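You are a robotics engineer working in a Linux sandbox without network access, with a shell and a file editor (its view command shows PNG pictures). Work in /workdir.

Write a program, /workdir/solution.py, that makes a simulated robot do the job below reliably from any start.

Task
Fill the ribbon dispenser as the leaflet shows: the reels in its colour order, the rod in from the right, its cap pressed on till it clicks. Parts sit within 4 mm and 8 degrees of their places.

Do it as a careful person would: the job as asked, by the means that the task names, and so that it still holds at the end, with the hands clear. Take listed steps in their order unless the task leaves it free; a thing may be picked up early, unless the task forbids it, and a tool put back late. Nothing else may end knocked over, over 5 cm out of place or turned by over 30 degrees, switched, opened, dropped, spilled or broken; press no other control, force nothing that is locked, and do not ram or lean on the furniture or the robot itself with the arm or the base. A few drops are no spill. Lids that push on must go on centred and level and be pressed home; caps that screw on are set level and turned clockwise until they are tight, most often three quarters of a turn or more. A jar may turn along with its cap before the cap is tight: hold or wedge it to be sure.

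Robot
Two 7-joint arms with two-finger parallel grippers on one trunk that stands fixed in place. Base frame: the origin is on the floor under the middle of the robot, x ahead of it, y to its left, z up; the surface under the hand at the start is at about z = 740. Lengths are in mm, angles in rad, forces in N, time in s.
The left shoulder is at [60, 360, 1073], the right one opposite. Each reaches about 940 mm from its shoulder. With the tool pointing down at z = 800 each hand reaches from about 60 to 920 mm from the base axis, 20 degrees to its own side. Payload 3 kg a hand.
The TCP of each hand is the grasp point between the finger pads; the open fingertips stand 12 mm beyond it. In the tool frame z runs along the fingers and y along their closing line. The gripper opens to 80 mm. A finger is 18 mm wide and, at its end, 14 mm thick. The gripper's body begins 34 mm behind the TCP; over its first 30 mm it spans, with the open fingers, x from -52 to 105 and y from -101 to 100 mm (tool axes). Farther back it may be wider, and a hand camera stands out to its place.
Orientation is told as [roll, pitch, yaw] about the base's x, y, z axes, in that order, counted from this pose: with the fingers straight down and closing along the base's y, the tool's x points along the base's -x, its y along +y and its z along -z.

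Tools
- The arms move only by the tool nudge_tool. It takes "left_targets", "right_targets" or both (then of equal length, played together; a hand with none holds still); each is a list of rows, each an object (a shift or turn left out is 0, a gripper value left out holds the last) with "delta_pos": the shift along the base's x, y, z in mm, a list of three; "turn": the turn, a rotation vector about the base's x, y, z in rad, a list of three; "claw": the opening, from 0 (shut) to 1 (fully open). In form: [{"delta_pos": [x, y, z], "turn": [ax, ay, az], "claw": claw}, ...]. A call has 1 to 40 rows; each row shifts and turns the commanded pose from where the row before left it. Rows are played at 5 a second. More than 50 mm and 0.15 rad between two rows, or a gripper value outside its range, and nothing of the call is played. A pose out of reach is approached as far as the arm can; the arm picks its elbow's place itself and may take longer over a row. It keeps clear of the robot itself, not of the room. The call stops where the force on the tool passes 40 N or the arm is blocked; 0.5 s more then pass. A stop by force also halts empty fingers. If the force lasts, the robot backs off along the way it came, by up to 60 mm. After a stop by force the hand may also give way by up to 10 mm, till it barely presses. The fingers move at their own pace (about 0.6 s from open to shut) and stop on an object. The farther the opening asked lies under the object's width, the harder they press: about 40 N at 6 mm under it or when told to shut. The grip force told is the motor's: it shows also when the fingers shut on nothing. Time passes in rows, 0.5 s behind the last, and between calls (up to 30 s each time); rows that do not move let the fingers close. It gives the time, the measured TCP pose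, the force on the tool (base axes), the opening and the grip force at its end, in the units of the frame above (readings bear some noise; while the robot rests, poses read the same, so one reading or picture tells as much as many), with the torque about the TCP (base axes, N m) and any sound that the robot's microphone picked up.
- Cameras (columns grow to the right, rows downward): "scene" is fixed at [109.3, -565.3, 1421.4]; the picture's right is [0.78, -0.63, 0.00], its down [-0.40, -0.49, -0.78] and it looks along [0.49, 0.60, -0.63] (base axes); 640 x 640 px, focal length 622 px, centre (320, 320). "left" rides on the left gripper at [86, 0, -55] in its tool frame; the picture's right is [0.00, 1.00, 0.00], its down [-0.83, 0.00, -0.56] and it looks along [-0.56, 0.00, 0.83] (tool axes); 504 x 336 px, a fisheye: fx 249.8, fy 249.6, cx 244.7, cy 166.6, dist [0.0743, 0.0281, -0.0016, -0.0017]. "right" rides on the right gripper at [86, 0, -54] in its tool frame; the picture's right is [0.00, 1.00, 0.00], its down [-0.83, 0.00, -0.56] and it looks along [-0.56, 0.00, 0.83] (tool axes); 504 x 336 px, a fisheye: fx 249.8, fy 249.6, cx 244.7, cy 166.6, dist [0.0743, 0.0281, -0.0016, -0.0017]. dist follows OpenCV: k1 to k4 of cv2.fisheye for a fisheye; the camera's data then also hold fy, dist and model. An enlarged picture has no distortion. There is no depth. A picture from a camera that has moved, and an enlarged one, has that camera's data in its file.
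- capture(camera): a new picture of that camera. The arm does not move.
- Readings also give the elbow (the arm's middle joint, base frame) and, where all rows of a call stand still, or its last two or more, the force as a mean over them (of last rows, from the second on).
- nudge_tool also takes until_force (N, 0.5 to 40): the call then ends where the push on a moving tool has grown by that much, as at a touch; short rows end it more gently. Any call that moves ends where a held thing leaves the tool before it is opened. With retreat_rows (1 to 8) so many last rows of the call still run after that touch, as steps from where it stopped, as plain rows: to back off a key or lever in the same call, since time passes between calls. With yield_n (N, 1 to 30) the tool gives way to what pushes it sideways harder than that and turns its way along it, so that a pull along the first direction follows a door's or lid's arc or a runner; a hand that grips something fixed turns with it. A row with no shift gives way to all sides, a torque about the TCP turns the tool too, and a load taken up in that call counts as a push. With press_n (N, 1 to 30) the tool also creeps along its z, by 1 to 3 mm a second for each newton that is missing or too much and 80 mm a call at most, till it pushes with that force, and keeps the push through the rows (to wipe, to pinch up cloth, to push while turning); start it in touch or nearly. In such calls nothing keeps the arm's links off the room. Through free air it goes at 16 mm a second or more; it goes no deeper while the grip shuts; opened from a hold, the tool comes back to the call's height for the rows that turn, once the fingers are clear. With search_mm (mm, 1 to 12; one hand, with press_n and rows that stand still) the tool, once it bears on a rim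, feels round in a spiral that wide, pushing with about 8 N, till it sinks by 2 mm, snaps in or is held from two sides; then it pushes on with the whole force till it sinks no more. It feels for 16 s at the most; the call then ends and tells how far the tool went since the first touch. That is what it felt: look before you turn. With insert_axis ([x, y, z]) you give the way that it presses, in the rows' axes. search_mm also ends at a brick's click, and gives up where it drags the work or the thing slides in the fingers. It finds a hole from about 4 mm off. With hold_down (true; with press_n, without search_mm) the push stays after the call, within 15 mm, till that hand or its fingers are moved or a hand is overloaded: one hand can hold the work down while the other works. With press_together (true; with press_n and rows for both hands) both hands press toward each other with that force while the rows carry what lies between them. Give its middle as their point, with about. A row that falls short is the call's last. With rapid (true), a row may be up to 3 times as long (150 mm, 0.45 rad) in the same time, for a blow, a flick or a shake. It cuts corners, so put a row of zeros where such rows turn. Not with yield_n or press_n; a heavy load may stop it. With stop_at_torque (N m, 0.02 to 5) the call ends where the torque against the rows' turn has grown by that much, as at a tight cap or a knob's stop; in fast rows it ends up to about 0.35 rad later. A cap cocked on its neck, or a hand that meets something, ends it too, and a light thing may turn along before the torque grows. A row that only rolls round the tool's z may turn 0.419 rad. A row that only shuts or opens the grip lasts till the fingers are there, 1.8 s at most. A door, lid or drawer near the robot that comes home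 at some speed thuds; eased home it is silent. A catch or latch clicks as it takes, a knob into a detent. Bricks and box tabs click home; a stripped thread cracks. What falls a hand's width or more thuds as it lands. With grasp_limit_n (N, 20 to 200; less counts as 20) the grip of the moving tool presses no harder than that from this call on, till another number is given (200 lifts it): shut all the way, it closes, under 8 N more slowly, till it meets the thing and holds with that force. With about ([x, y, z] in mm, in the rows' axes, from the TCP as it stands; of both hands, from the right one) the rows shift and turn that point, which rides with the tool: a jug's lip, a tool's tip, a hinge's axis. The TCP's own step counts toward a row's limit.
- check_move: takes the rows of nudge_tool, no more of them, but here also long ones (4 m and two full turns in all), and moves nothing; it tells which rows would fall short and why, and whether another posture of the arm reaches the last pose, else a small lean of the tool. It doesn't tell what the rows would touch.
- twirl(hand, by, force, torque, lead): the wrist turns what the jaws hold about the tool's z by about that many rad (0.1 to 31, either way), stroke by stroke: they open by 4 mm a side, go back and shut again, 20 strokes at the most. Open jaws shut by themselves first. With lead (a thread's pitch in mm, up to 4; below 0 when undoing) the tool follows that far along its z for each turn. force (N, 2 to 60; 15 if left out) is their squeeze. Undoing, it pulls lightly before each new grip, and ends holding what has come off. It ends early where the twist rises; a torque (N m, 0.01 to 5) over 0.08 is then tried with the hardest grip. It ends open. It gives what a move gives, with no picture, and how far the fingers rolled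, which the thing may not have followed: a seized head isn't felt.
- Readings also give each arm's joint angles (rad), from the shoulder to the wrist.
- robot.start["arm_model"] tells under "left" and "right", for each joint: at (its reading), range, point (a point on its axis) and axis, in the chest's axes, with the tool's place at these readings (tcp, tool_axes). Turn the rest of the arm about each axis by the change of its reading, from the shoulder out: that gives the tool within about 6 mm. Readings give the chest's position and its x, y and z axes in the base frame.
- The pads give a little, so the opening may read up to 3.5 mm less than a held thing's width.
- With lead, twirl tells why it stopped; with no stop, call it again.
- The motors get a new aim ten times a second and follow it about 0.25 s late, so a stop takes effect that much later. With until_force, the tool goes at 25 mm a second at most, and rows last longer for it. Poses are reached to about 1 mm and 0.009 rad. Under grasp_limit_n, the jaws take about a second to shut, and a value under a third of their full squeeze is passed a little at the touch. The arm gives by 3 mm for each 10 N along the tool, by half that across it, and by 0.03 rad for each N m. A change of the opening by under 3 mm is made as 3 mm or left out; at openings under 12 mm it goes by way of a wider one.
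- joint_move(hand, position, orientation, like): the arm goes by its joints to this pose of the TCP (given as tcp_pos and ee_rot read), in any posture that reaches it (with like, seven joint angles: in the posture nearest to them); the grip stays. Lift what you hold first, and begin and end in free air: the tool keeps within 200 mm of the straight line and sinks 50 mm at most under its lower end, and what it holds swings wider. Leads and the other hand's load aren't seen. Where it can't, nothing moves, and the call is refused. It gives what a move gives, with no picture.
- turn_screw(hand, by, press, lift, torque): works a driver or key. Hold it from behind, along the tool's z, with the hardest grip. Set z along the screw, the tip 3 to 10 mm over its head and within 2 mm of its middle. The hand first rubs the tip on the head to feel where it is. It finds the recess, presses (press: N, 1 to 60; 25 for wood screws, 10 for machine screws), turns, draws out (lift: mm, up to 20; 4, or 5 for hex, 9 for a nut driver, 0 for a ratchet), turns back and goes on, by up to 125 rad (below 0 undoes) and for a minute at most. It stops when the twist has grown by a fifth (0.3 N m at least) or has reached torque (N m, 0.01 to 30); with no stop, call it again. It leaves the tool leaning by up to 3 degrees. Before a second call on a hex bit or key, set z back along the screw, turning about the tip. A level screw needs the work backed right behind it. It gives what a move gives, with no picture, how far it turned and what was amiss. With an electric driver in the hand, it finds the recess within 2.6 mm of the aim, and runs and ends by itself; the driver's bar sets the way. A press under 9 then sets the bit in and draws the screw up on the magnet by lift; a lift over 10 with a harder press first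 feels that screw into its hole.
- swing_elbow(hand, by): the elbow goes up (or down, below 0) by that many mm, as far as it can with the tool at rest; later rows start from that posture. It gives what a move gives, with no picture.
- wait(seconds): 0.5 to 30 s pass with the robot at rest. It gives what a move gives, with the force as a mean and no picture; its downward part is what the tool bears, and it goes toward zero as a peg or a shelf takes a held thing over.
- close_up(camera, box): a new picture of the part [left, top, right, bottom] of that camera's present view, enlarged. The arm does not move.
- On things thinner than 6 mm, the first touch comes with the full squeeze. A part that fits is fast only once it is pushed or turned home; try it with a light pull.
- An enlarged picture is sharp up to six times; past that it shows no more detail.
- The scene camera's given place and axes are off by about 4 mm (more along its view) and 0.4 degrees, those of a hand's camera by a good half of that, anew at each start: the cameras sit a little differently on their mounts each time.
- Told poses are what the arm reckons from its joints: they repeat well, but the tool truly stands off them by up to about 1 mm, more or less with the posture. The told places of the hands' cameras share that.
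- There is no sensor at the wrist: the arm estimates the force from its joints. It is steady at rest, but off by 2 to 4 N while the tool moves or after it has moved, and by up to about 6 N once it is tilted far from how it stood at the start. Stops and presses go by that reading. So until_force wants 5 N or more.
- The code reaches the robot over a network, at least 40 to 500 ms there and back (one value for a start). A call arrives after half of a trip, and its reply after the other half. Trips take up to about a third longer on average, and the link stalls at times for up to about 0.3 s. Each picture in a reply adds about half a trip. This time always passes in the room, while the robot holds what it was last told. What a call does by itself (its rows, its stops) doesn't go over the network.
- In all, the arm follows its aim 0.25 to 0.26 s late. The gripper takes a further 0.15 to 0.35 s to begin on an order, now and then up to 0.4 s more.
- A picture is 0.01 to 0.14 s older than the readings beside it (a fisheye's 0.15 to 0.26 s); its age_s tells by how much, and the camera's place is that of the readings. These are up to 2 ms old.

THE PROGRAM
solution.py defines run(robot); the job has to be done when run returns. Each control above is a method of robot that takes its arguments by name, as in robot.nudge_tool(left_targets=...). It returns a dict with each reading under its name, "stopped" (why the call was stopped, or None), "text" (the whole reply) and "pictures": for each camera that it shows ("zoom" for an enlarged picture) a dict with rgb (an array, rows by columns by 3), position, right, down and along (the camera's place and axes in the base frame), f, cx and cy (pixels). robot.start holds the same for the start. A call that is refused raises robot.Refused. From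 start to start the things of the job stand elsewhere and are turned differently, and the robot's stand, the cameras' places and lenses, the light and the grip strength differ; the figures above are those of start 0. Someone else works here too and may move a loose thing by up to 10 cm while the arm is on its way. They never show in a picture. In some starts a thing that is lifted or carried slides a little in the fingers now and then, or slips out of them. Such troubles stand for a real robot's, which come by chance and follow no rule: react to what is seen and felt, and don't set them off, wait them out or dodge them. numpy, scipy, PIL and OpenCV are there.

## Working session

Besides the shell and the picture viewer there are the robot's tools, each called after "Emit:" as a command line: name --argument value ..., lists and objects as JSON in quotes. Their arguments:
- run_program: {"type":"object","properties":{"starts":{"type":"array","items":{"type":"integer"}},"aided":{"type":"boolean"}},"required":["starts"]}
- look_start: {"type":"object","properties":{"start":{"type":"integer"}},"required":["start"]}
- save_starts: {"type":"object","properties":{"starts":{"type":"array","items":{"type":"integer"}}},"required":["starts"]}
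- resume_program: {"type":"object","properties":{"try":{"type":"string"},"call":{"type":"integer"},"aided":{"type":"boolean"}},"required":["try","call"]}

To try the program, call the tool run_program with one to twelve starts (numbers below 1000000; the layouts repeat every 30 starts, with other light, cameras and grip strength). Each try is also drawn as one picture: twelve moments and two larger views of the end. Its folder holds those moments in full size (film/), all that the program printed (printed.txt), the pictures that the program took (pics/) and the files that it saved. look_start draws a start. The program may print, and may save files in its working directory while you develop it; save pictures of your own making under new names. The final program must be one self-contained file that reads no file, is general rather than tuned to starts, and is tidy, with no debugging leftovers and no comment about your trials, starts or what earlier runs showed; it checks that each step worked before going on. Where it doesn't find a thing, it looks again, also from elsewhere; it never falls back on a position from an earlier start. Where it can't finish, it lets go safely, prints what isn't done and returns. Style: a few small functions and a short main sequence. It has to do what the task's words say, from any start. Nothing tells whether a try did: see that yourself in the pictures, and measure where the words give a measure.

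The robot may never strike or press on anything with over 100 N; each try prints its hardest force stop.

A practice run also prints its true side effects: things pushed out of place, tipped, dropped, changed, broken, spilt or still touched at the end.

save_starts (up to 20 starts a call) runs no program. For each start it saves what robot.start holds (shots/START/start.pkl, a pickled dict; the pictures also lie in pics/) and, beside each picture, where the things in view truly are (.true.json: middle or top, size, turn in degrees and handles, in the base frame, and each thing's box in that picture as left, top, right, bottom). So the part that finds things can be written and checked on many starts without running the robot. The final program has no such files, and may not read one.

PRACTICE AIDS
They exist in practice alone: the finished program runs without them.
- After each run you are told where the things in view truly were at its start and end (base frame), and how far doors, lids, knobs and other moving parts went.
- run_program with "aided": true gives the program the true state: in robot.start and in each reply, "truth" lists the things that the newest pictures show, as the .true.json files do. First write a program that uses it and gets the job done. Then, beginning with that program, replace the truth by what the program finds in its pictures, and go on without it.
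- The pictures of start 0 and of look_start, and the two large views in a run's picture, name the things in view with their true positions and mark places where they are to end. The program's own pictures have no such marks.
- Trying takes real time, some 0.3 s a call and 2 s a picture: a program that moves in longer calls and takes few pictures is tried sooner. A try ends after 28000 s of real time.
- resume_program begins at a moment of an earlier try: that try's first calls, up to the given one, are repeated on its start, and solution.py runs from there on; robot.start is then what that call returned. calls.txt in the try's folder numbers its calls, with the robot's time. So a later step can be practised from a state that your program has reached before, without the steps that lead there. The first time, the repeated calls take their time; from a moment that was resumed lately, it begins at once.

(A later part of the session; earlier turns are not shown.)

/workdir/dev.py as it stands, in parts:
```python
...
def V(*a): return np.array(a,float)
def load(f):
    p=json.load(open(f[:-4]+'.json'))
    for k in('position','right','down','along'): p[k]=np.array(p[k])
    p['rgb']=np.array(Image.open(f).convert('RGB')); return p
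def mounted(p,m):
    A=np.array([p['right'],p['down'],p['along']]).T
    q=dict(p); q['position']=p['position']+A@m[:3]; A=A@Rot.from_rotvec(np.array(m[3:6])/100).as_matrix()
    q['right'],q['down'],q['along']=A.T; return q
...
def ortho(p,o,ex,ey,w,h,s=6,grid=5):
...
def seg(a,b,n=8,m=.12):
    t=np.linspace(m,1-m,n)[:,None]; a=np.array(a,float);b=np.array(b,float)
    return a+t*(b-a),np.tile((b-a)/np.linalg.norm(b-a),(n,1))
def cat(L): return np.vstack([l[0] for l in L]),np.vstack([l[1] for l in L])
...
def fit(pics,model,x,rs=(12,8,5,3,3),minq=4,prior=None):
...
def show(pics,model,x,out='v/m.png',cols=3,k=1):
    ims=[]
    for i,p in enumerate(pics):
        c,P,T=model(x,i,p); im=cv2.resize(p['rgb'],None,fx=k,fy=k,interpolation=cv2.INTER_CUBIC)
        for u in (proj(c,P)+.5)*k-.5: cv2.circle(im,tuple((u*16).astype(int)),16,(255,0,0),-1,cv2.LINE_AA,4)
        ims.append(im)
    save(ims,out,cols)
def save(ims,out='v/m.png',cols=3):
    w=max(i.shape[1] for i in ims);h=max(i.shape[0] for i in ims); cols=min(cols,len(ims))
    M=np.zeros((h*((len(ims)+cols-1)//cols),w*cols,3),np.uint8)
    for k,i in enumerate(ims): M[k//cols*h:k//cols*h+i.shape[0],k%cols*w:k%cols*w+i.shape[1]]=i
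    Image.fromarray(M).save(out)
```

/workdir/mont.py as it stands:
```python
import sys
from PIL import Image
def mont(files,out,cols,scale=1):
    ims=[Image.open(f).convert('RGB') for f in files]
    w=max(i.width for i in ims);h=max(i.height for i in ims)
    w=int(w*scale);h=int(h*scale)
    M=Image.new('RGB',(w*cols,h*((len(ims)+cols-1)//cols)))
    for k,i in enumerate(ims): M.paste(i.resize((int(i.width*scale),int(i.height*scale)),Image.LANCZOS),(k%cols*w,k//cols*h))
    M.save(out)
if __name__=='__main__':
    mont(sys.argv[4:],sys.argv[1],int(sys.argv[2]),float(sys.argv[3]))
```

View /workdir/v/m.png

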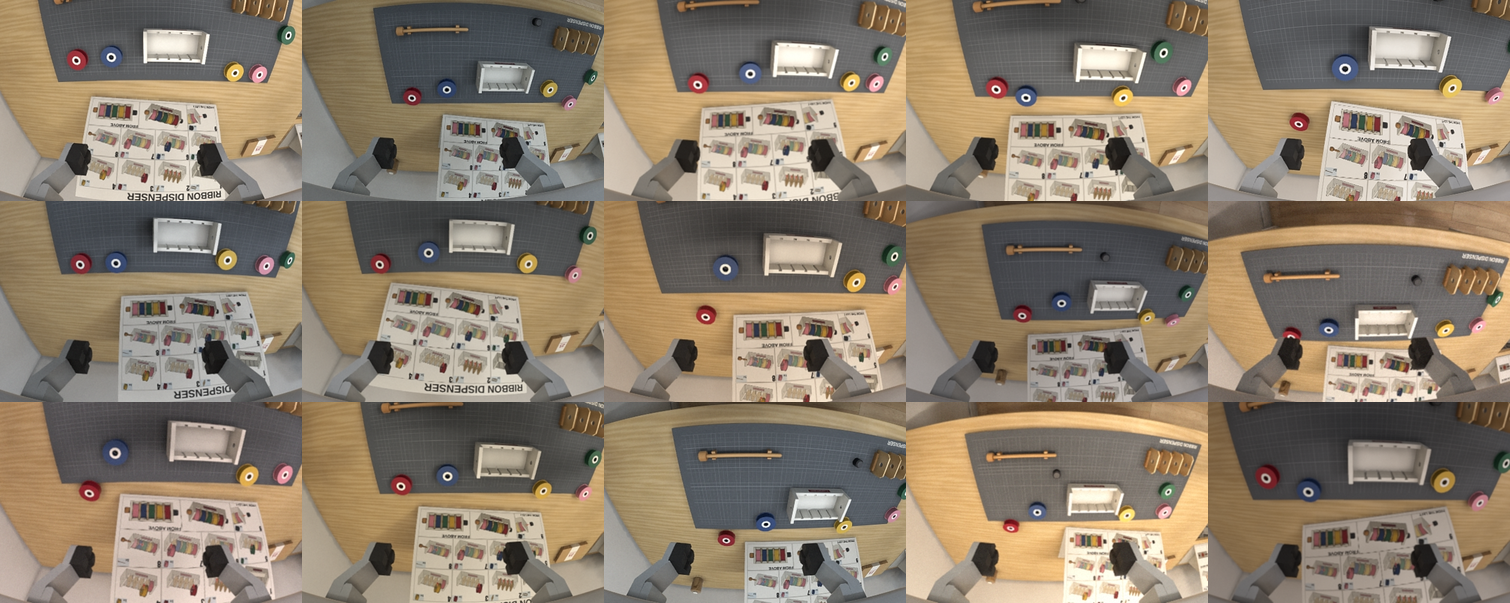

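```bash
cd /workdir; cat > g3.py <<'E'
from dev import *
np.set_printoptions(precision=2,suppress=True,linewidth=200)
x1=np.load('x1.npy')
pics=[mounted(load(f'runs/004_start0/pics/{n:03d}_zoom.png'),x1[:6]) for n in (2,3,4,5)]+[load('runs/004_start0/pics/008_zoom.png')]
def fr(x):
    R=Rot.from_euler('z',x[3],degrees=True).as_matrix(); a=np.radians(x[4])
    return x[:3],R@V(0,1,0),R@V(np.sin(a),0,np.cos(a))
def model(x,i,p):
    o,u,v=fr(x); w=x[5]; H=x[6]
    if i==4: o=o+x[7:10]
    L=[seg(o-u*w,o+u*w,30),seg(o-u*w,o-u*w+v*300,20,.03),seg(o+u*w,o+u*w+v*300,20,.03)]
    if i==4: L.append(seg(o-u*w+v*H,o+u*w+v*H,30))
    P,T=cat(L); return p,P,T
x=fit(pics,model,[839,18,742,1,35,210,320,0,0,0],rs=(15,10,6,3,3),prior=lambda x:x[7:10]*.3)
show(pics,model,x,k=1)
o,u,v=fr(x)
Image.fromarray(np.vstack([ortho(pics[1],o+v*50,-u,-v,220,60,3,10),ortho(pics[2],o+v*50-u*110,-u,-v,110,60,6,10)])).save('v/m2.png')
E
python3 g3.py; python3 mont.py v/m.png 1 0.6 v/m.png
```

```text
med 0.57 x [848.43  28.54 737.11   0.39  33.68 212.83 308.02  13.21   0.47   1.07]
```

View /workdir/v/m.png

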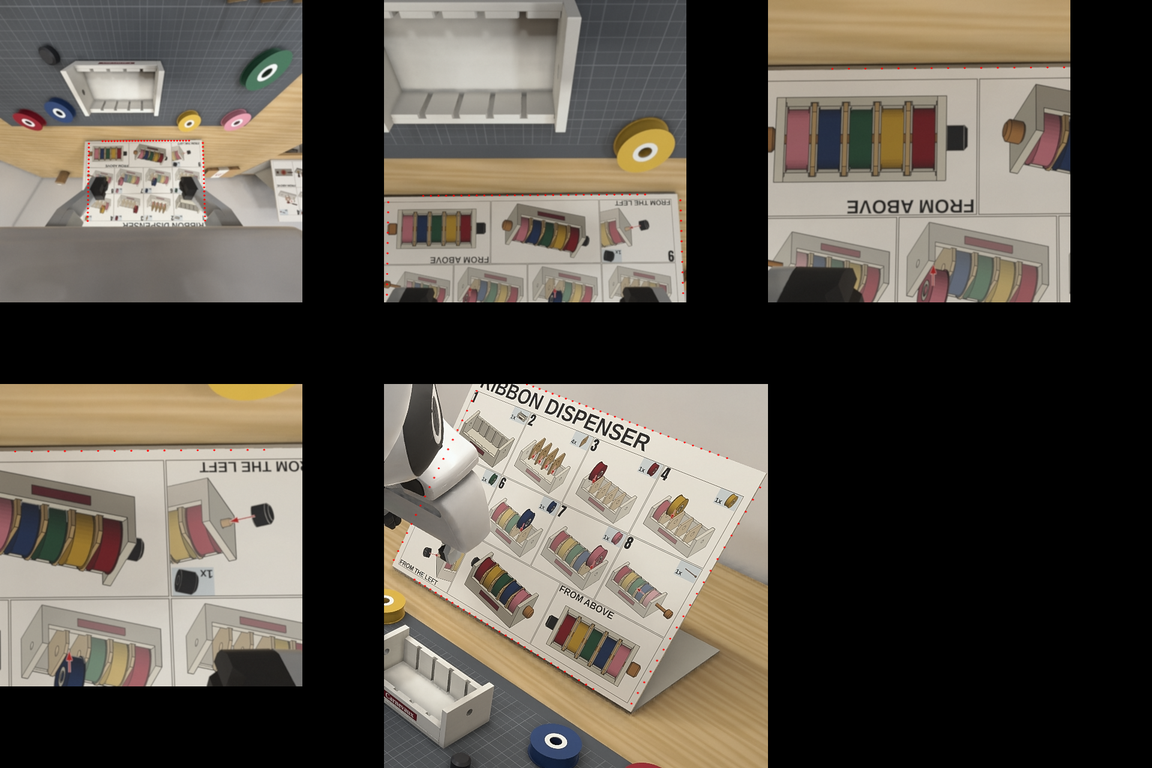

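View /workdir/v/m2.png

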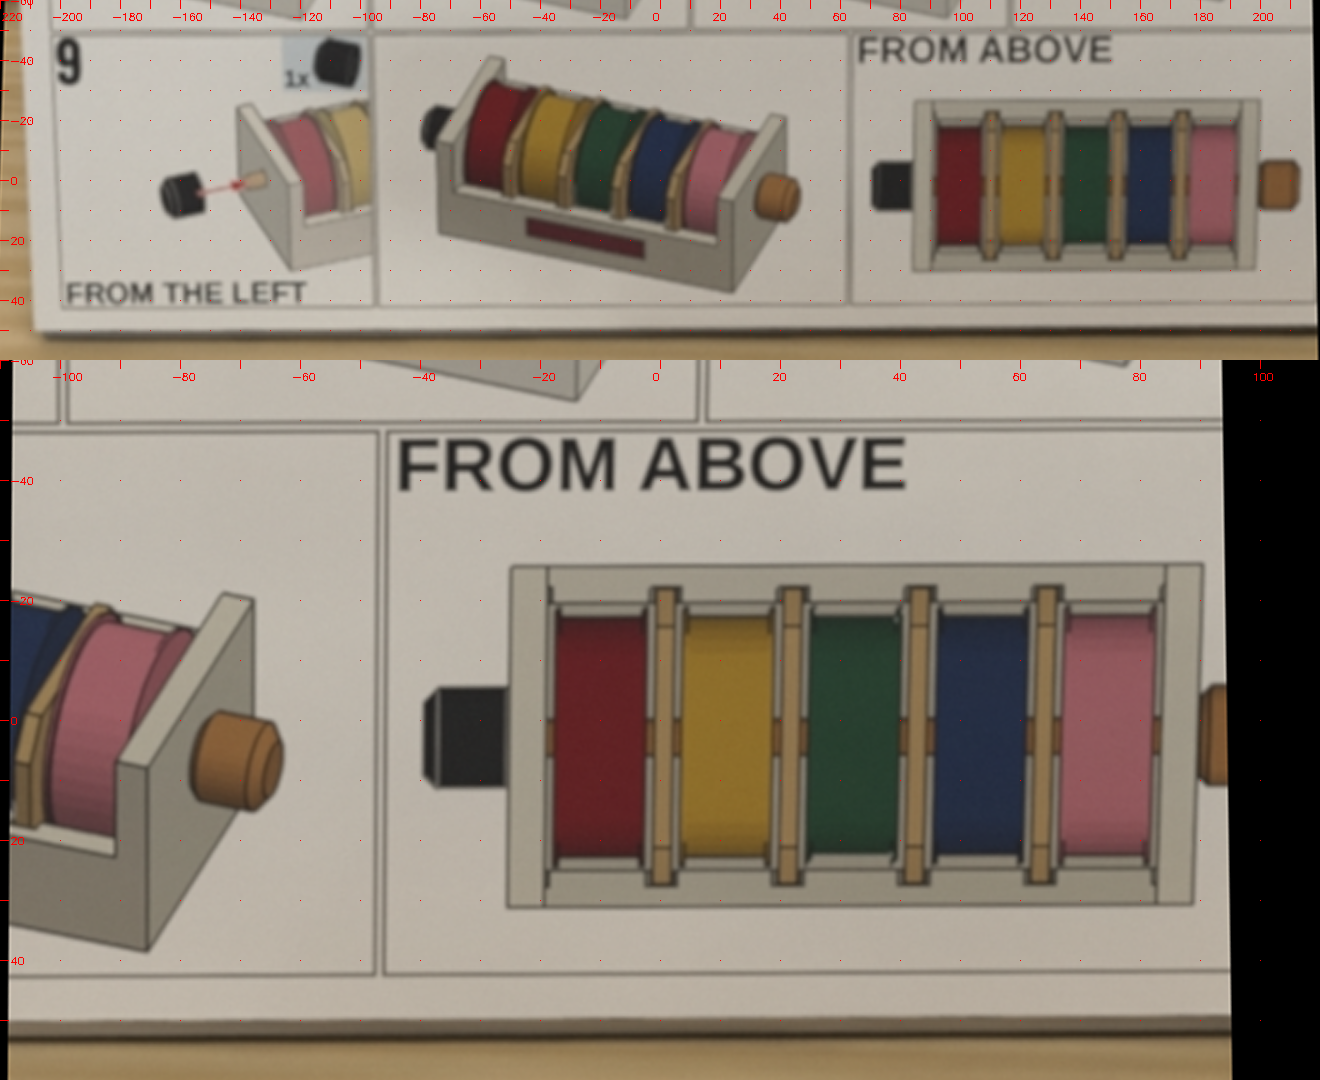

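```bash
cd /workdir && ls -la && cat lib0.py && cat e1.py
```

```text
total 76
drwxr-xr-x  7 agent agent 4096 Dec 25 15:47 .
drwxr-xr-x 22 root  root  4096 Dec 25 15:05 ..
-rw-r--r--  1 agent agent 2376 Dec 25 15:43 c1.py
-rw-r--r--  1 agent agent 3776 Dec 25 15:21 dev.py
-rw-r--r--  1 agent agent 2163 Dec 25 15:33 e1.py
-rw-r--r--  1 agent agent  630 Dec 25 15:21 g1.py
-rw-r--r--  1 agent agent  836 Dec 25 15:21 g2.py
-rw-r--r--  1 agent agent  879 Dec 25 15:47 g3.py
-rw-r--r--  1 agent agent  895 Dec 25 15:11 lay.py
-rw-r--r--  1 agent agent 3449 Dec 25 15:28 lib0.py
-rw-r--r--  1 agent agent  514 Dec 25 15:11 mont.py
drwxr-xr-x  2 agent agent 4096 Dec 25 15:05 pics
drwxr-xr-x 10 agent agent 4096 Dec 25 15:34 runs
drwxr-xr-x 32 agent agent 4096 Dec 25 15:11 shots
-rw-r--r--  1 agent agent 5612 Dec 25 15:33 solution.py
drwxr-xr-x  3 agent agent 4096 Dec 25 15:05 start0
drwxr-xr-x  2 agent agent 4096 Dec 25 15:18 v
-rw-r--r--  1 agent agent  352 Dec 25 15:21 x1.npy
import numpy as np, pickle
from scipy.spatial.transform import Rotation as Rot
DOWN=np.diag([-1.,1.,-1.])
def rot(x=0,y=0,z=0): return Rot.from_euler('xyz',[x,y,z],degrees=True).as_matrix()
def V(*a): return np.array(a,float)
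def fish(cam,P):
    q=(np.atleast_2d(P)-cam['position'])@np.array([cam['right'],cam['down'],cam['along']]).T
    if cam.get('model')!='fisheye': return q[:,:2]/q[:,2:]*cam['f']+[cam['cx'],cam['cy']]
    r=np.hypot(q[:,0],q[:,1])+1e-9; th=np.arctan2(r,q[:,2]); k=cam['dist']
    d=th*(1+k[0]*th**2+k[1]*th**4+k[2]*th**6+k[3]*th**8)
    return np.c_[q[:,0]/r*d*cam['f']+cam['cx'],q[:,1]/r*d*cam['fy']+cam['cy']]
class Bot:
    def __init__(s,robot):
        s.r=robot; s.last=robot.start; s.saved={}
        s.lens={}
        for h in('left','right'):
            s.lens[h]=dict(f=249.8,fy=249.6,cx=244.7,cy=166.6,dist=[0.0743,0.0281,-0.0016,-0.0017],model='fisheye')
    def pose(s,h):
        return np.array(s.last[h+'_tcp_pos']),Rot.from_euler('xyz',s.last[h+'_ee_rot']).as_matrix()@DOWN
    def rows(s,h,p,R,n=None,speed=35,claw=None):
        p0,R0=s.pose(h)
        d=np.zeros(3) if p is None else np.array(p)-p0
        w=np.zeros(3) if R is None else Rot.from_matrix(R@R0.T).as_rotvec()
        if n is None: return max(1,int(np.ceil(max(np.linalg.norm(d)/speed,np.linalg.norm(w)/0.10))))
        e0=Rot.from_matrix(R0@DOWN).as_euler('xyz'); e1=e0 if R is None else Rot.from_matrix(R@DOWN).as_euler('xyz')
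        Rs=Rot.from_euler('xyz',np.linspace(e0,e1,n+1))
        out=[{'delta_pos':(d/n).tolist(),'turn':(Rs[i+1]*Rs[i].inv()).as_rotvec().tolist()} for i in range(n)]
        if claw is not None: out[0]['claw']=claw/80
        return out
    def go(s,h,p=None,R=None,claw=None,speed=35,rest=2,say=True,**kw):
        n=s.rows(h,p,R,None,speed)
        rows=s.rows(h,p,R,n,speed,claw)+[{} for _ in range(rest)]
        rows=[r if r else {'delta_pos':[0,0,0]} for r in rows]
        s.last=s.r.nudge_tool(**{h+'_targets':rows},**kw)
        if say: s.say(h,p)
        return s.last
    def fine(s,h,p,R):
        s.go(h,p,R,say=False)
        for i in range(3):
            if np.linalg.norm(s.pose(h)[0]-p)<.3: break
            s.go(h,p,R,say=False)
        s.say(h,p)
    def say(s,h,p=None):
        l=s.last
        print(h,'t',l['t'],'aim',None if p is None else np.round(p,1),'at',l[h+'_tcp_pos'],l[h+'_ee_rot'],'F',l[h+'_contact_force'],'gap',l[h+'_finger_gap'],l[h+'_grasp_force'],'q',l[h+'_joint angles'],[x[:70] for x in l['text'].split('\n') if not x.startswith(('left_','right_','t:','chest','left joints','right joints'))])
    def cam(s,h):
        p,R=s.pose(h)
        return dict(position=p+R@V(86,0,-54.5),right=R@V(0,1,0),down=R@V(-.8264,0,-.563),along=R@V(-.563,0,.8264),**s.lens[h])
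    def zoom(s,h,P,half,name=None):
        c=s.cam(h) if h!='scene' else s.r.start['pictures']['scene']
        u=fish(c,P)[0]; d=np.linalg.norm(P-c['position']); w=half/d*c['f']
        W,H=(504,336) if h!='scene' else (640,640)
        b=[max(0,u[0]-w),max(0,u[1]-w),min(W,u[0]+w),min(H,u[1]+w)]
        r=s.r.close_up(camera=h,box=[int(round(x)) for x in b])
        pic=r['pictures']['zoom']; pic['truth']=r.get('truth')
        return pic
    def aim(s,h,P,R,dist):
        "put the camera dist from P, looking at it a little above the picture's middle"
        d=R@V(-.35,0,.937)
        return s.go(h,P-d*dist-R@V(86,0,-54.5),R)
def truth(r,name): return [t for t in r['truth'] if t['name']==name]
def tr(b,*names):
    r=b.r.capture(camera='scene')
    for name in names: print(name,[(t['centre'],t['yaw'],t['tilt']) for t in truth(r,name)])
PARK={'left':V(450,400,950),'right':V(450,-400,950)}
def run(robot):
    b=Bot(robot); B=V(660,-25.7,748); h='right'
    R=rot(y=45,z=-90)@DOWN
    H=V(535.5,-223-81.5,764); off=V(0,-3,1)
    b.go(h,H+V(0,0,100),R,claw=40,say=False); b.fine(h,H+off,R); b.zoom(h,H+V(0,50,0),90); b.go(h,claw=0,rest=4)
    b.go(h,H+V(0,0,60),speed=15,say=False); robot.capture(camera=h)
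    Q=B+V(0,-84,34)+off
    b.go(h,Q+V(0,-175,40),say=False); b.fine(h,Q+V(0,-170,0),R); b.zoom(h,Q+V(0,-120,0),90)
    b.go('left',B+V(-90,-60,100),rot(y=-15)@DOWN); b.zoom('left',B+V(0,-85,34),70); tr(b,'wooden rod')
    for d in(-130,-90,-50,-10,3):
        b.go(h,Q+V(0,d,0),speed=3,until_force=10)
    tr(b,'wooden rod','ribbon dispenser')
    b.go(h,claw=40,rest=3);b.go(h,Q+V(0,-40,60)); b.go(h,PARK[h],DOWN,say=False)
    h='left'; P=V(615,-134,748); R=rot(y=-29,z=-20)@DOWN
    b.go(h,P+V(0,0,120),R,claw=40,say=False); b.fine(h,P+V(-1,0,16.5),R); b.zoom(h,P+V(0,0,10),30); b.go(h,claw=0,rest=4)
    b.go(h,P+V(0,0,100),say=False)
    R=rot(y=61,z=90)@DOWN
    C=B+V(0,75+12+16.5,34)
    b.go(h,C+V(0,30,100),R); b.fine(h,C+V(0,8,0),R); b.zoom(h,C+V(0,-15,0),35); robot.capture(camera=h); tr(b,'end cap','wooden rod')
    R=rot(y=45,z=-90)@DOWN
    b.go('right',Q+V(0,-40,60),R,say=False); b.fine('right',Q,R); b.go('right',claw=0,rest=4)
    b.go(h,C+V(0,-14,0),speed=1,until_force=12);b.say('right'); tr(b,'end cap','wooden rod','ribbon dispenser')
    for i in range(6):
        b.last=robot.nudge_tool(left_targets=[{'delta_pos':[0,-.5,0]}]*3+[{'delta_pos':[0,0,0]}]*2,right_targets=[{'delta_pos':[0,.5,0]}]*3+[{'delta_pos':[0,0,0]}]*2)
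        b.say('left');b.say('right'); tr(b,'end cap','wooden rod')
        if b.last['stopped'] or 'click' in b.last['text']: break
    print(b.last['text'],b.last.keys())
    b.zoom(h,C+V(0,-15,0),35)
    b.go('left',claw=40,rest=3);b.go('right',claw=40,rest=3)
    b.go('left',C+V(0,40,80));b.go('right',Q+V(0,-40,80));b.zoom(h,C+V(0,-15,0),35)
    tr(b,'end cap','wooden rod','ribbon dispenser')
```

```bash
cd /workdir && cat dev.py && cat mont.py && ls runs runs/* | head -120
```

```text
import json,glob,numpy as np,cv2
from PIL import Image
from scipy.spatial.transform import Rotation as Rot
from scipy.optimize import least_squares
from scipy import ndimage as ndi
def V(*a): return np.array(a,float)
def load(f):
    p=json.load(open(f[:-4]+'.json'))
    for k in('position','right','down','along'): p[k]=np.array(p[k])
    p['rgb']=np.array(Image.open(f).convert('RGB')); return p
def mounted(p,m):
    A=np.array([p['right'],p['down'],p['along']]).T
    q=dict(p); q['position']=p['position']+A@m[:3]; A=A@Rot.from_rotvec(np.array(m[3:6])/100).as_matrix()
    q['right'],q['down'],q['along']=A.T; return q
def proj(p,P):
    q=(np.asarray(P)-p['position'])@np.array([p['right'],p['down'],p['along']]).T
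    return q[...,:2]/q[...,2:]*p['f']+[p['cx']-.5,p['cy']-.5]
def ortho(p,o,ex,ey,w,h,s=6,grid=5):
    u,v=np.meshgrid((np.arange(int(2*w*s))+.5)/s-w,(np.arange(int(2*h*s))+.5)/s-h)
    uv=proj(p,o+u[...,None]*np.array(ex)+v[...,None]*np.array(ey)).astype(np.float32)
    im=cv2.remap(p['rgb'],uv[...,0],uv[...,1],cv2.INTER_CUBIC)
    if grid:
        for a in np.arange(-(w//grid)*grid,w,grid):
            x=int((a+w)*s); cv2.line(im,(x,0),(x,8),(255,0,0),1)
            if a%(2*grid)==0: cv2.putText(im,'%d'%a,(x-8,20),0,.35,(255,0,0),1)
        for b in np.arange(-(h//grid)*grid,h,grid):
            y=int((b+h)*s); cv2.line(im,(0,y),(8,y),(255,0,0),1)
            if b%(2*grid)==0: cv2.putText(im,'%d'%b,(10,y+4),0,.35,(255,0,0),1)
            for a in np.arange(-(w//grid)*grid,w,grid): im[y,int((a+w)*s)]=(255,0,0)
    return im
def seg(a,b,n=8,m=.12):
    t=np.linspace(m,1-m,n)[:,None]; a=np.array(a,float);b=np.array(b,float)
    return a+t*(b-a),np.tile((b-a)/np.linalg.norm(b-a),(n,1))
def cat(L): return np.vstack([l[0] for l in L]),np.vstack([l[1] for l in L])
def find(p,P,T,r):
    u=proj(p,P); t=proj(p,P+.1*T)-u; t/=np.linalg.norm(t,axis=1)[:,None]; n=np.c_[-t[:,1],t[:,0]]
    s=np.arange(-r,r+.01,.25); a=np.arange(-3,4)
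    g=(u[:,None,None]+s[None,:,None,None]*n[:,None,None]+a[None,None,:,None]*t[:,None,None])
    im=p['rgb'].astype(float)
    pr=np.stack([ndi.map_coordinates(im[...,c],[g[...,1],g[...,0]],order=1,mode='nearest').mean(2) for c in range(3)],-1)
    d=np.linalg.norm(ndi.gaussian_filter1d(pr,3,axis=1,order=1,mode='nearest'),axis=2)*4
    k=np.argmax(d*np.exp(-.5*(s/r)**2),1).clip(1,len(s)-2); i=np.arange(len(k))
    for _ in range(4): k=(k+np.sign(d[i,k+1]-d[i,k-1])*(np.maximum(d[i,k+1],d[i,k-1])>d[i,k])).astype(int).clip(1,len(s)-2)
    return u+s[k][:,None]*n,n,d[i,k]
def fit(pics,model,x,rs=(12,8,5,3,3),minq=4,prior=None):
    x=np.array(x,float)
    for r in rs:
        ob=[find(*model(x,i,p),r) for i,p in enumerate(pics)]
        def res(x):
            o=[]
            for i,p in enumerate(pics):
                c,P,T=model(x,i,p); e,n,q=ob[i]
                o.append(((proj(c,P)-e)*n).sum(1)*(q>minq))
            if prior: o.append(prior(x))
            return np.concatenate(o)
        s=least_squares(res,x,loss='cauchy',f_scale=r/5); x=s.x
    print('med',np.median(abs(s.fun[s.fun!=0])).round(2),'x',x.round(2))
    return x
def show(pics,model,x,out='v/m.png',cols=3,k=1):
    ims=[]
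    for i,p in enumerate(pics):
        c,P,T=model(x,i,p); im=cv2.resize(p['rgb'],None,fx=k,fy=k,interpolation=cv2.INTER_CUBIC)
        for u in (proj(c,P)+.5)*k-.5: cv2.circle(im,tuple((u*16).astype(int)),16,(255,0,0),-1,cv2.LINE_AA,4)
        ims.append(im)
    save(ims,out,cols)
def save(ims,out='v/m.png',cols=3):
    w=max(i.shape[1] for i in ims);h=max(i.shape[0] for i in ims); cols=min(cols,len(ims))
    M=np.zeros((h*((len(ims)+cols-1)//cols),w*cols,3),np.uint8)
    for k,i in enumerate(ims): M[k//cols*h:k//cols*h+i.shape[0],k%cols*w:k%cols*w+i.shape[1]]=i
    Image.fromarray(M).save(out)
import sys
from PIL import Image
def mont(files,out,cols,scale=1):
    ims=[Image.open(f).convert('RGB') for f in files]
    w=max(i.width for i in ims);h=max(i.height for i in ims)
    w=int(w*scale);h=int(h*scale)
    M=Image.new('RGB',(w*cols,h*((len(ims)+cols-1)//cols)))
    for k,i in enumerate(ims): M.paste(i.resize((int(i.width*scale),int(i.height*scale)),Image.LANCZOS),(k%cols*w,k//cols*h))
    M.save(out)
if __name__=='__main__':
    mont(sys.argv[4:],sys.argv[1],int(sys.argv[2]),float(sys.argv[3]))
runs:
002_start1
004_start0
005_start0
006_start0
007_start0
008_start0
009_start0
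010_start0

runs/002_start1:
pics

runs/004_start0:
calls.txt
film
film.png
pics
printed.txt
solution.py

runs/005_start0:
calls.txt
film
film.png
pics
printed.txt
solution.py

runs/006_start0:
calls.txt
film
film.png
printed.txt
solution.py

runs/007_start0:
calls.txt
film
film.png
pics
printed.txt
solution.py

runs/008_start0:
calls.txt
film
film.png
pics
printed.txt
solution.py

runs/009_start0:
calls.txt
film
film.png
pics
printed.txt
solution.py

runs/010_start0:
calls.txt
film
film.png
pics
printed.txt
solution.py
```

View /workdir/start0/pics/000_scene.png

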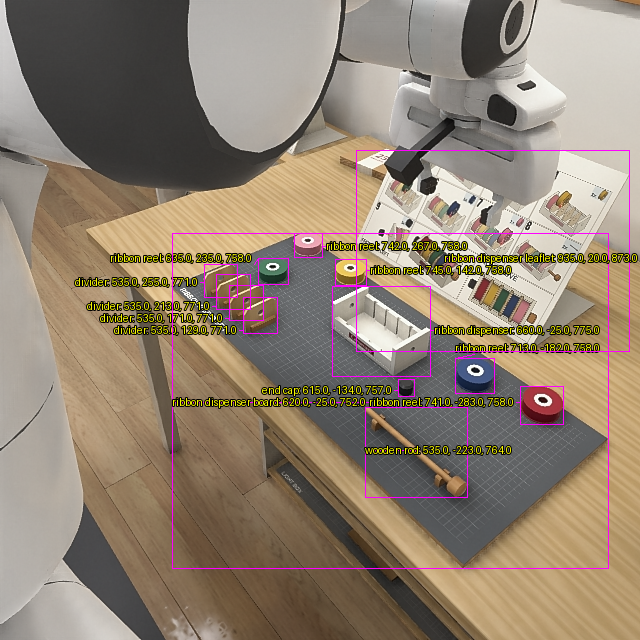

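View /workdir/runs/009_start0/film.png

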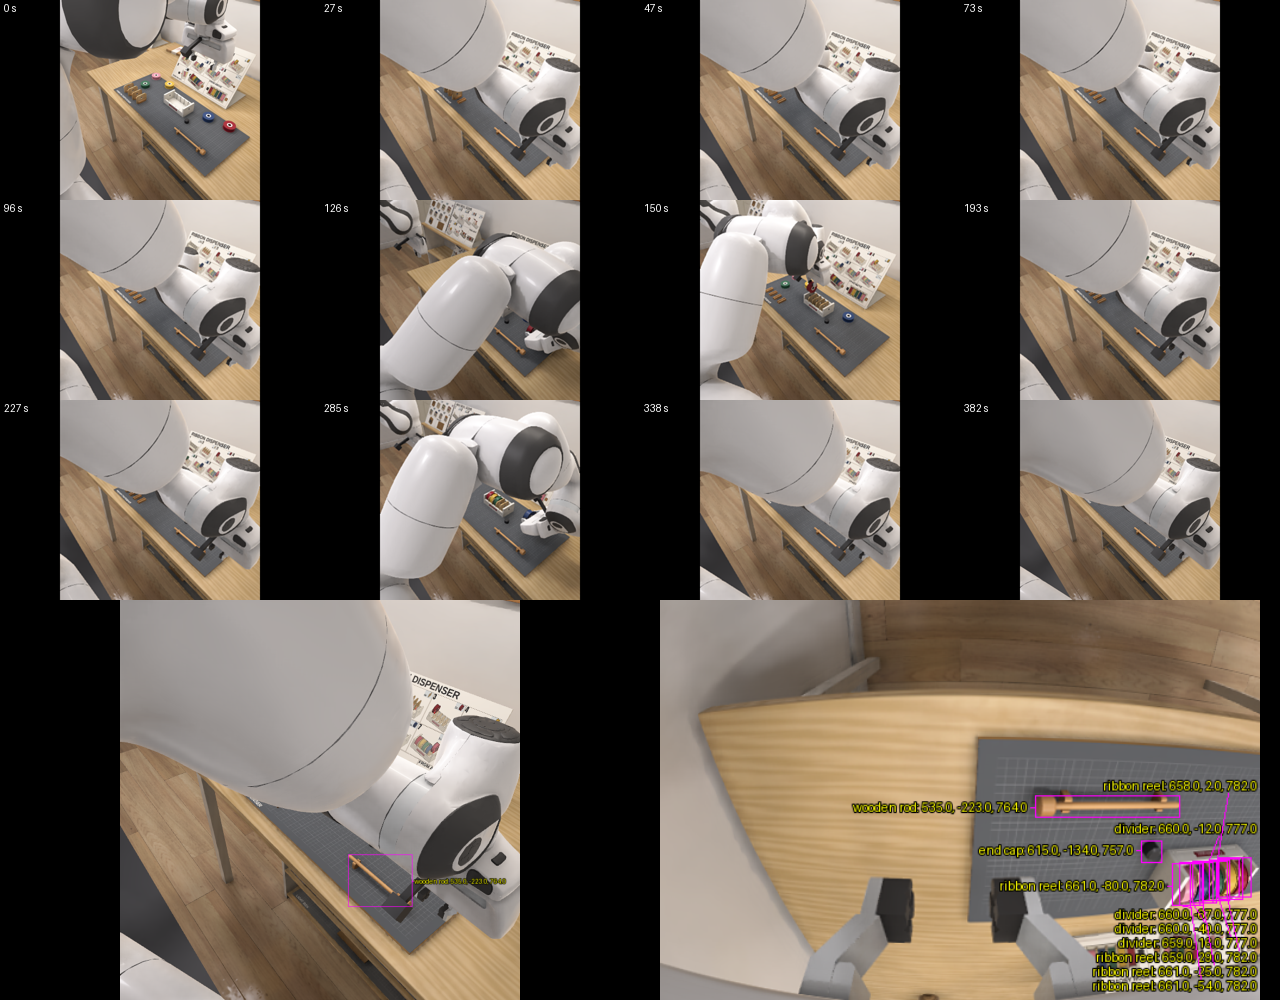

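```bash
cd /workdir && cat runs/009_start0/solution.py | sed -n '55,200p'; cat c1.py; cat g3.py; cat lay.py; ls runs/007_start0/pics runs/009_start0/pics runs/004_start0/pics runs/010_start0/pics | grep png | tr '\n' ' '
```

```text
        pic=r['pictures']['zoom']; pic['truth']=r.get('truth')
        return pic
    def aim(s,h,P,R,dist):
        "put the camera dist from P, looking at it a little above the picture's middle"
        d=R@V(-.35,0,.937)
        return s.go(h,P-d*dist-R@V(86,0,-54.5),R)
def truth(r,name): return [t for t in r['truth'] if t['name']==name]
def tr(b,*names):
    r=b.r.capture(camera='scene')
    for name in names: print(name,[(t['centre'],t['yaw'],t['tilt']) for t in truth(r,name)])
PARK={'left':V(450,400,950),'right':V(450,-400,950)}
def run(robot):
    b=Bot(robot); B=V(660,-25,748)
    b.go('right',PARK['right'],DOWN); h='left'
    for k in range(4):
        P=V(535,129+42*k,795-4); Q=B+V(0,41.2-27.5*k,53-4)
        b.go(h,P+V(0,0,40),DOWN,claw=20,say=False); b.fine(h,P,DOWN); b.go(h,claw=0,rest=4)
        b.go(h,P+V(0,0,70),say=False); b.fine(h,Q+V(0,0,52),DOWN)
        if k in(0,3): b.zoom(h,b.pose(h)[0]+V(-15,0,-15),40); robot.capture(camera=h)
        b.go(h,Q-V(0,0,3),speed=2.5,until_force=8)
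        b.go(h,claw=14,rest=3,say=False); b.go(h,Q+V(0,0,60),say=False)
    tr(b,'divider','ribbon dispenser')
    reels=[('right',V(741,-283,748),0,V(650,-260,748)),('left',V(745,142,748),0,V(640,100,748)),('left',V(635,235,748),-30,V(640,130,748)),('right',V(713,-182,748),30,V(650,-230,748)),('left',V(742,267,748),0,V(640,130,748))]
    for k,(h,P,yaw,S) in enumerate(reels):
        o='left' if h=='right' else 'right'; sg=1 if h=='left' else -1
        if np.linalg.norm(b.pose(o)[0]-PARK[o])>5: b.go(o,PARK[o],DOWN,say=False)
        R=rot(y=-28,z=yaw)@DOWN; P=P+rot(z=yaw)@V(-1,0,16.5)
        b.go(h,P+V(0,0,90),R,claw=76,say=False); b.go(h,P,R,speed=15,say=False); b.go(h,claw=0,rest=4)
        b.go(h,P+V(0,0,70),say=False)
        R=rot(y=60,z=90*sg)@DOWN
        b.go(h,S+V(0,0,90),R,say=False); b.fine(h,S+V(0,0,40),R)
        if k in(0,1): b.zoom(h,b.pose(h)[0],40)
        b.go(h,S+V(0,0,25),R,speed=1.5,until_force=6)
        b.go(h,claw=62,rest=3,say=False); b.go(h,claw=76,rest=1,say=False); b.go(h,S+V(0,20*sg,100),say=False)
        b.go(h,S+V(0,0,130),DOWN,claw=36,say=False)
        r=robot.capture(camera=h); t=min(truth(r,'ribbon reel'),key=lambda t:np.linalg.norm(t['centre']-S)); print(t)
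        P=V(*t['centre'])+V(0,0,28)
        b.fine(h,P,DOWN); b.go(h,claw=0,rest=4); b.go(h,P+V(0,0,75),say=False)
        Q=B+V(0,55-27.5*k,62)
        b.fine(h,Q+V(0,0,60),DOWN)
        if k in(0,3): b.zoom(h,b.pose(h)[0]+V(0,0,-25),45)
        b.go(h,Q+V(0,0,14),speed=3,until_force=8)
        b.go(h,claw=28,rest=3); b.go(h,Q+V(0,0,80),say=False)
    tr(b,'ribbon reel','ribbon dispenser')
    b.go('left',PARK['left'],DOWN,say=False)
from dev import *
import pickle
from lib0 import fish
np.set_printoptions(precision=2,suppress=True,linewidth=200)
def hsv(c): 
    return cv2.cvtColor(np.float32(c).reshape(1,1,3),cv2.COLOR_RGB2HSV)[0,0]
rows={}
for s in range(30):
    d=pickle.load(open(f'shots/{s}/start.pkl','rb'))
    T={}
    for c in ['scene','left','right']:
        for t in json.load(open(f'shots/{s}/pics/000_{c}.true.json'))['things']: T[(t['name'],tuple(t['centre']))]=t
    B=np.array([k[1] for k in T if k[0]=='ribbon dispenser'][0])
    for c in('left','right'):
        p=d['pictures'][c]; seen={(t['name'],tuple(t['centre'])) for t in json.load(open(f'shots/{s}/pics/000_{c}.true.json'))['things']}
        def col(P):
            u=fish(p,P); ok=(u[:,0]>0)&(u[:,0]<503)&(u[:,1]>0)&(u[:,1]<220)
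            if ok.mean()<.4: return None
            u=u[ok].astype(int); return np.median(p['rgb'][u[:,1],u[:,0]],0)
        g=np.random.default_rng(0).uniform([-180,-340,-27],[100,340,-27],(3000,3))+B
        mat=col(g)
        if mat is None: continue
        w=mat/mat.mean()
        rows.setdefault('mat',[]).append(np.r_[mat])
        a=np.linspace(0,6.28,30); ring=np.c_[np.cos(a),np.sin(a),0*a]
        reels=[k for k in T if k[0]=='ribbon reel']
        for n,k in zip(['red','yellow','green','blue','pink'],reels):
            if k in seen:
                v=col(np.array(k[1])+ring*20+[0,0,10])
                if v is not None: rows.setdefault(n,[]).append(hsv(v/mat))
        for n,P in(('box',B+np.c_[np.linspace(-30,30,9),np.full(9,71),np.full(9,27)]),('table',B+np.c_[np.full(19,125),np.linspace(-300,300,19),np.full(19,-35)])):
            v=col(P)
            if v is not None: rows.setdefault(n,[]).append(hsv(v/mat))
        for k in seen:
            if k[0]=='wooden rod':
                v=col(np.array(k[1])+np.c_[np.zeros(9),np.linspace(-86,-76,9),np.full(9,5)]); 
                if v is not None: rows.setdefault('rod',[]).append(hsv(v/mat))
            if k[0]=='end cap':
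                v=col(np.array(k[1])+ring*4); 
                if v is not None: rows.setdefault('cap',[]).append(hsv(v/mat))
for n,r in rows.items():
    r=np.array(r)
    if n in('red','pink'): r[:,0]=(r[:,0]+180)%360-180
    print(n,len(r),*[np.percentile(r[:,i],[0,10,50,90,100]) for i in range(3)])
m=np.array(rows['mat']); print(np.percentile(m/m.mean(1)[:,None],[0,10,50,90,100],axis=0))
from dev import *
np.set_printoptions(precision=2,suppress=True,linewidth=200)
x1=np.load('x1.npy')
pics=[mounted(load(f'runs/004_start0/pics/{n:03d}_zoom.png'),x1[:6]) for n in (2,3,4,5)]+[load('runs/004_start0/pics/008_zoom.png')]
def fr(x):
    R=Rot.from_euler('z',x[3],degrees=True).as_matrix(); a=np.radians(x[4])
    return x[:3],R@V(0,1,0),R@V(np.sin(a),0,np.cos(a))
def model(x,i,p):
    o,u,v=fr(x); w=x[5]; H=x[6]
    if i==4: o=o+x[7:10]
    L=[seg(o-u*w,o+u*w,30),seg(o-u*w,o-u*w+v*300,20,.03),seg(o+u*w,o+u*w+v*300,20,.03)]
    if i==4: L.append(seg(o-u*w+v*H,o+u*w+v*H,30))
    P,T=cat(L); return p,P,T
x=fit(pics,model,[839,18,742,1,35,210,320,0,0,0],rs=(15,10,6,3,3),prior=lambda x:x[7:10]*.3)
show(pics,model,x,k=1)
o,u,v=fr(x)
Image.fromarray(np.vstack([ortho(pics[1],o+v*50,-u,-v,220,60,3,10),ortho(pics[2],o+v*50-u*110,-u,-v,110,60,6,10)])).save('v/m2.png')
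import json,pickle,numpy as np
for s in range(30):
    T={}
    for c in ['scene','left','right']:
        for t in json.load(open(f'shots/{s}/pics/000_{c}.true.json'))['things']:
            T[(t['name'],tuple(t['centre']))]=t
    d=pickle.load(open(f'shots/{s}/start.pkl','rb'))
    print('==',s,'scene',d['pictures']['scene']['position'],'L',d['left_tcp_pos'],'R',d['right_tcp_pos'],d['chest position'])
    for n in ['ribbon dispenser board','ribbon dispenser','ribbon dispenser leaflet','wooden rod','end cap','divider','ribbon reel']:
        print('  ',n[-9:],' '.join('(%d,%d,%d|%d)'%(*t['centre'],t['yaw']) for k,t in T.items() if k[0]==n), set(tuple(t['size']) for k,t in T.items() if k[0]==n) if s<2 else '')
    o=[k for k in T if k[0] not in ['ribbon dispenser board','ribbon dispenser','ribbon dispenser leaflet','wooden rod','end cap','divider','ribbon reel']]
    if o: print(o)
000_left.png 000_right.png 000_scene.png 002_zoom.png 003_zoom.png 004_zoom.png 005_zoom.png 006_zoom.png 007_zoom.png 008_zoom.png 009_zoom.png 010_zoom.png 011_zoom.png 000_left.png 000_right.png 000_scene.png 003_zoom.png 006_zoom.png 008_zoom.png 011_zoom.png 013_zoom.png 016_zoom.png 020_zoom.png 022_zoom.png 025_zoom.png 027_zoom.png 029_zoom.png 032_zoom.png 035_zoom.png 038_zoom.png 042_right.png 043_zoom.png 045_zoom.png 046_zoom.png 000_left.png 000_right.png 000_scene.png 012_zoom.png 013_left.png 064_zoom.png 065_left.png 070_scene.png 083_zoom.png 091_right.png 104_zoom.png 118_zoom.png 125_left.png 158_left.png 187_right.png 199_zoom.png 220_left.png 236_scene.png 245_zoom.png 248_right.png 255_zoom.png 257_zoom.png 258_scene.png 264_scene.png 273_zoom.png 279_zoom.png 280_left.png 281_scene.png 286_scene.png 288_scene.png 290_scene.png 292_scene.png 294_scene.png 296_scene.png 298_scene.png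 299_zoom.png 304_zoom.png 305_scene.png 
```

```bash
cd /workdir && python3 mont.py v/m.png 4 0.8 runs/009_start0/pics/{012,064,083,104,118,199}_zoom.png runs/010_start0/pics/{245,255,257,273,279,299}_zoom.png && python3 mont.py v/m2.png 4 0.8 runs/007_start0/pics/0{03,06,08,11,13,16,20,22,25,27,29,32,35,38,43,45}_zoom.png
```

```text
(no output)
```

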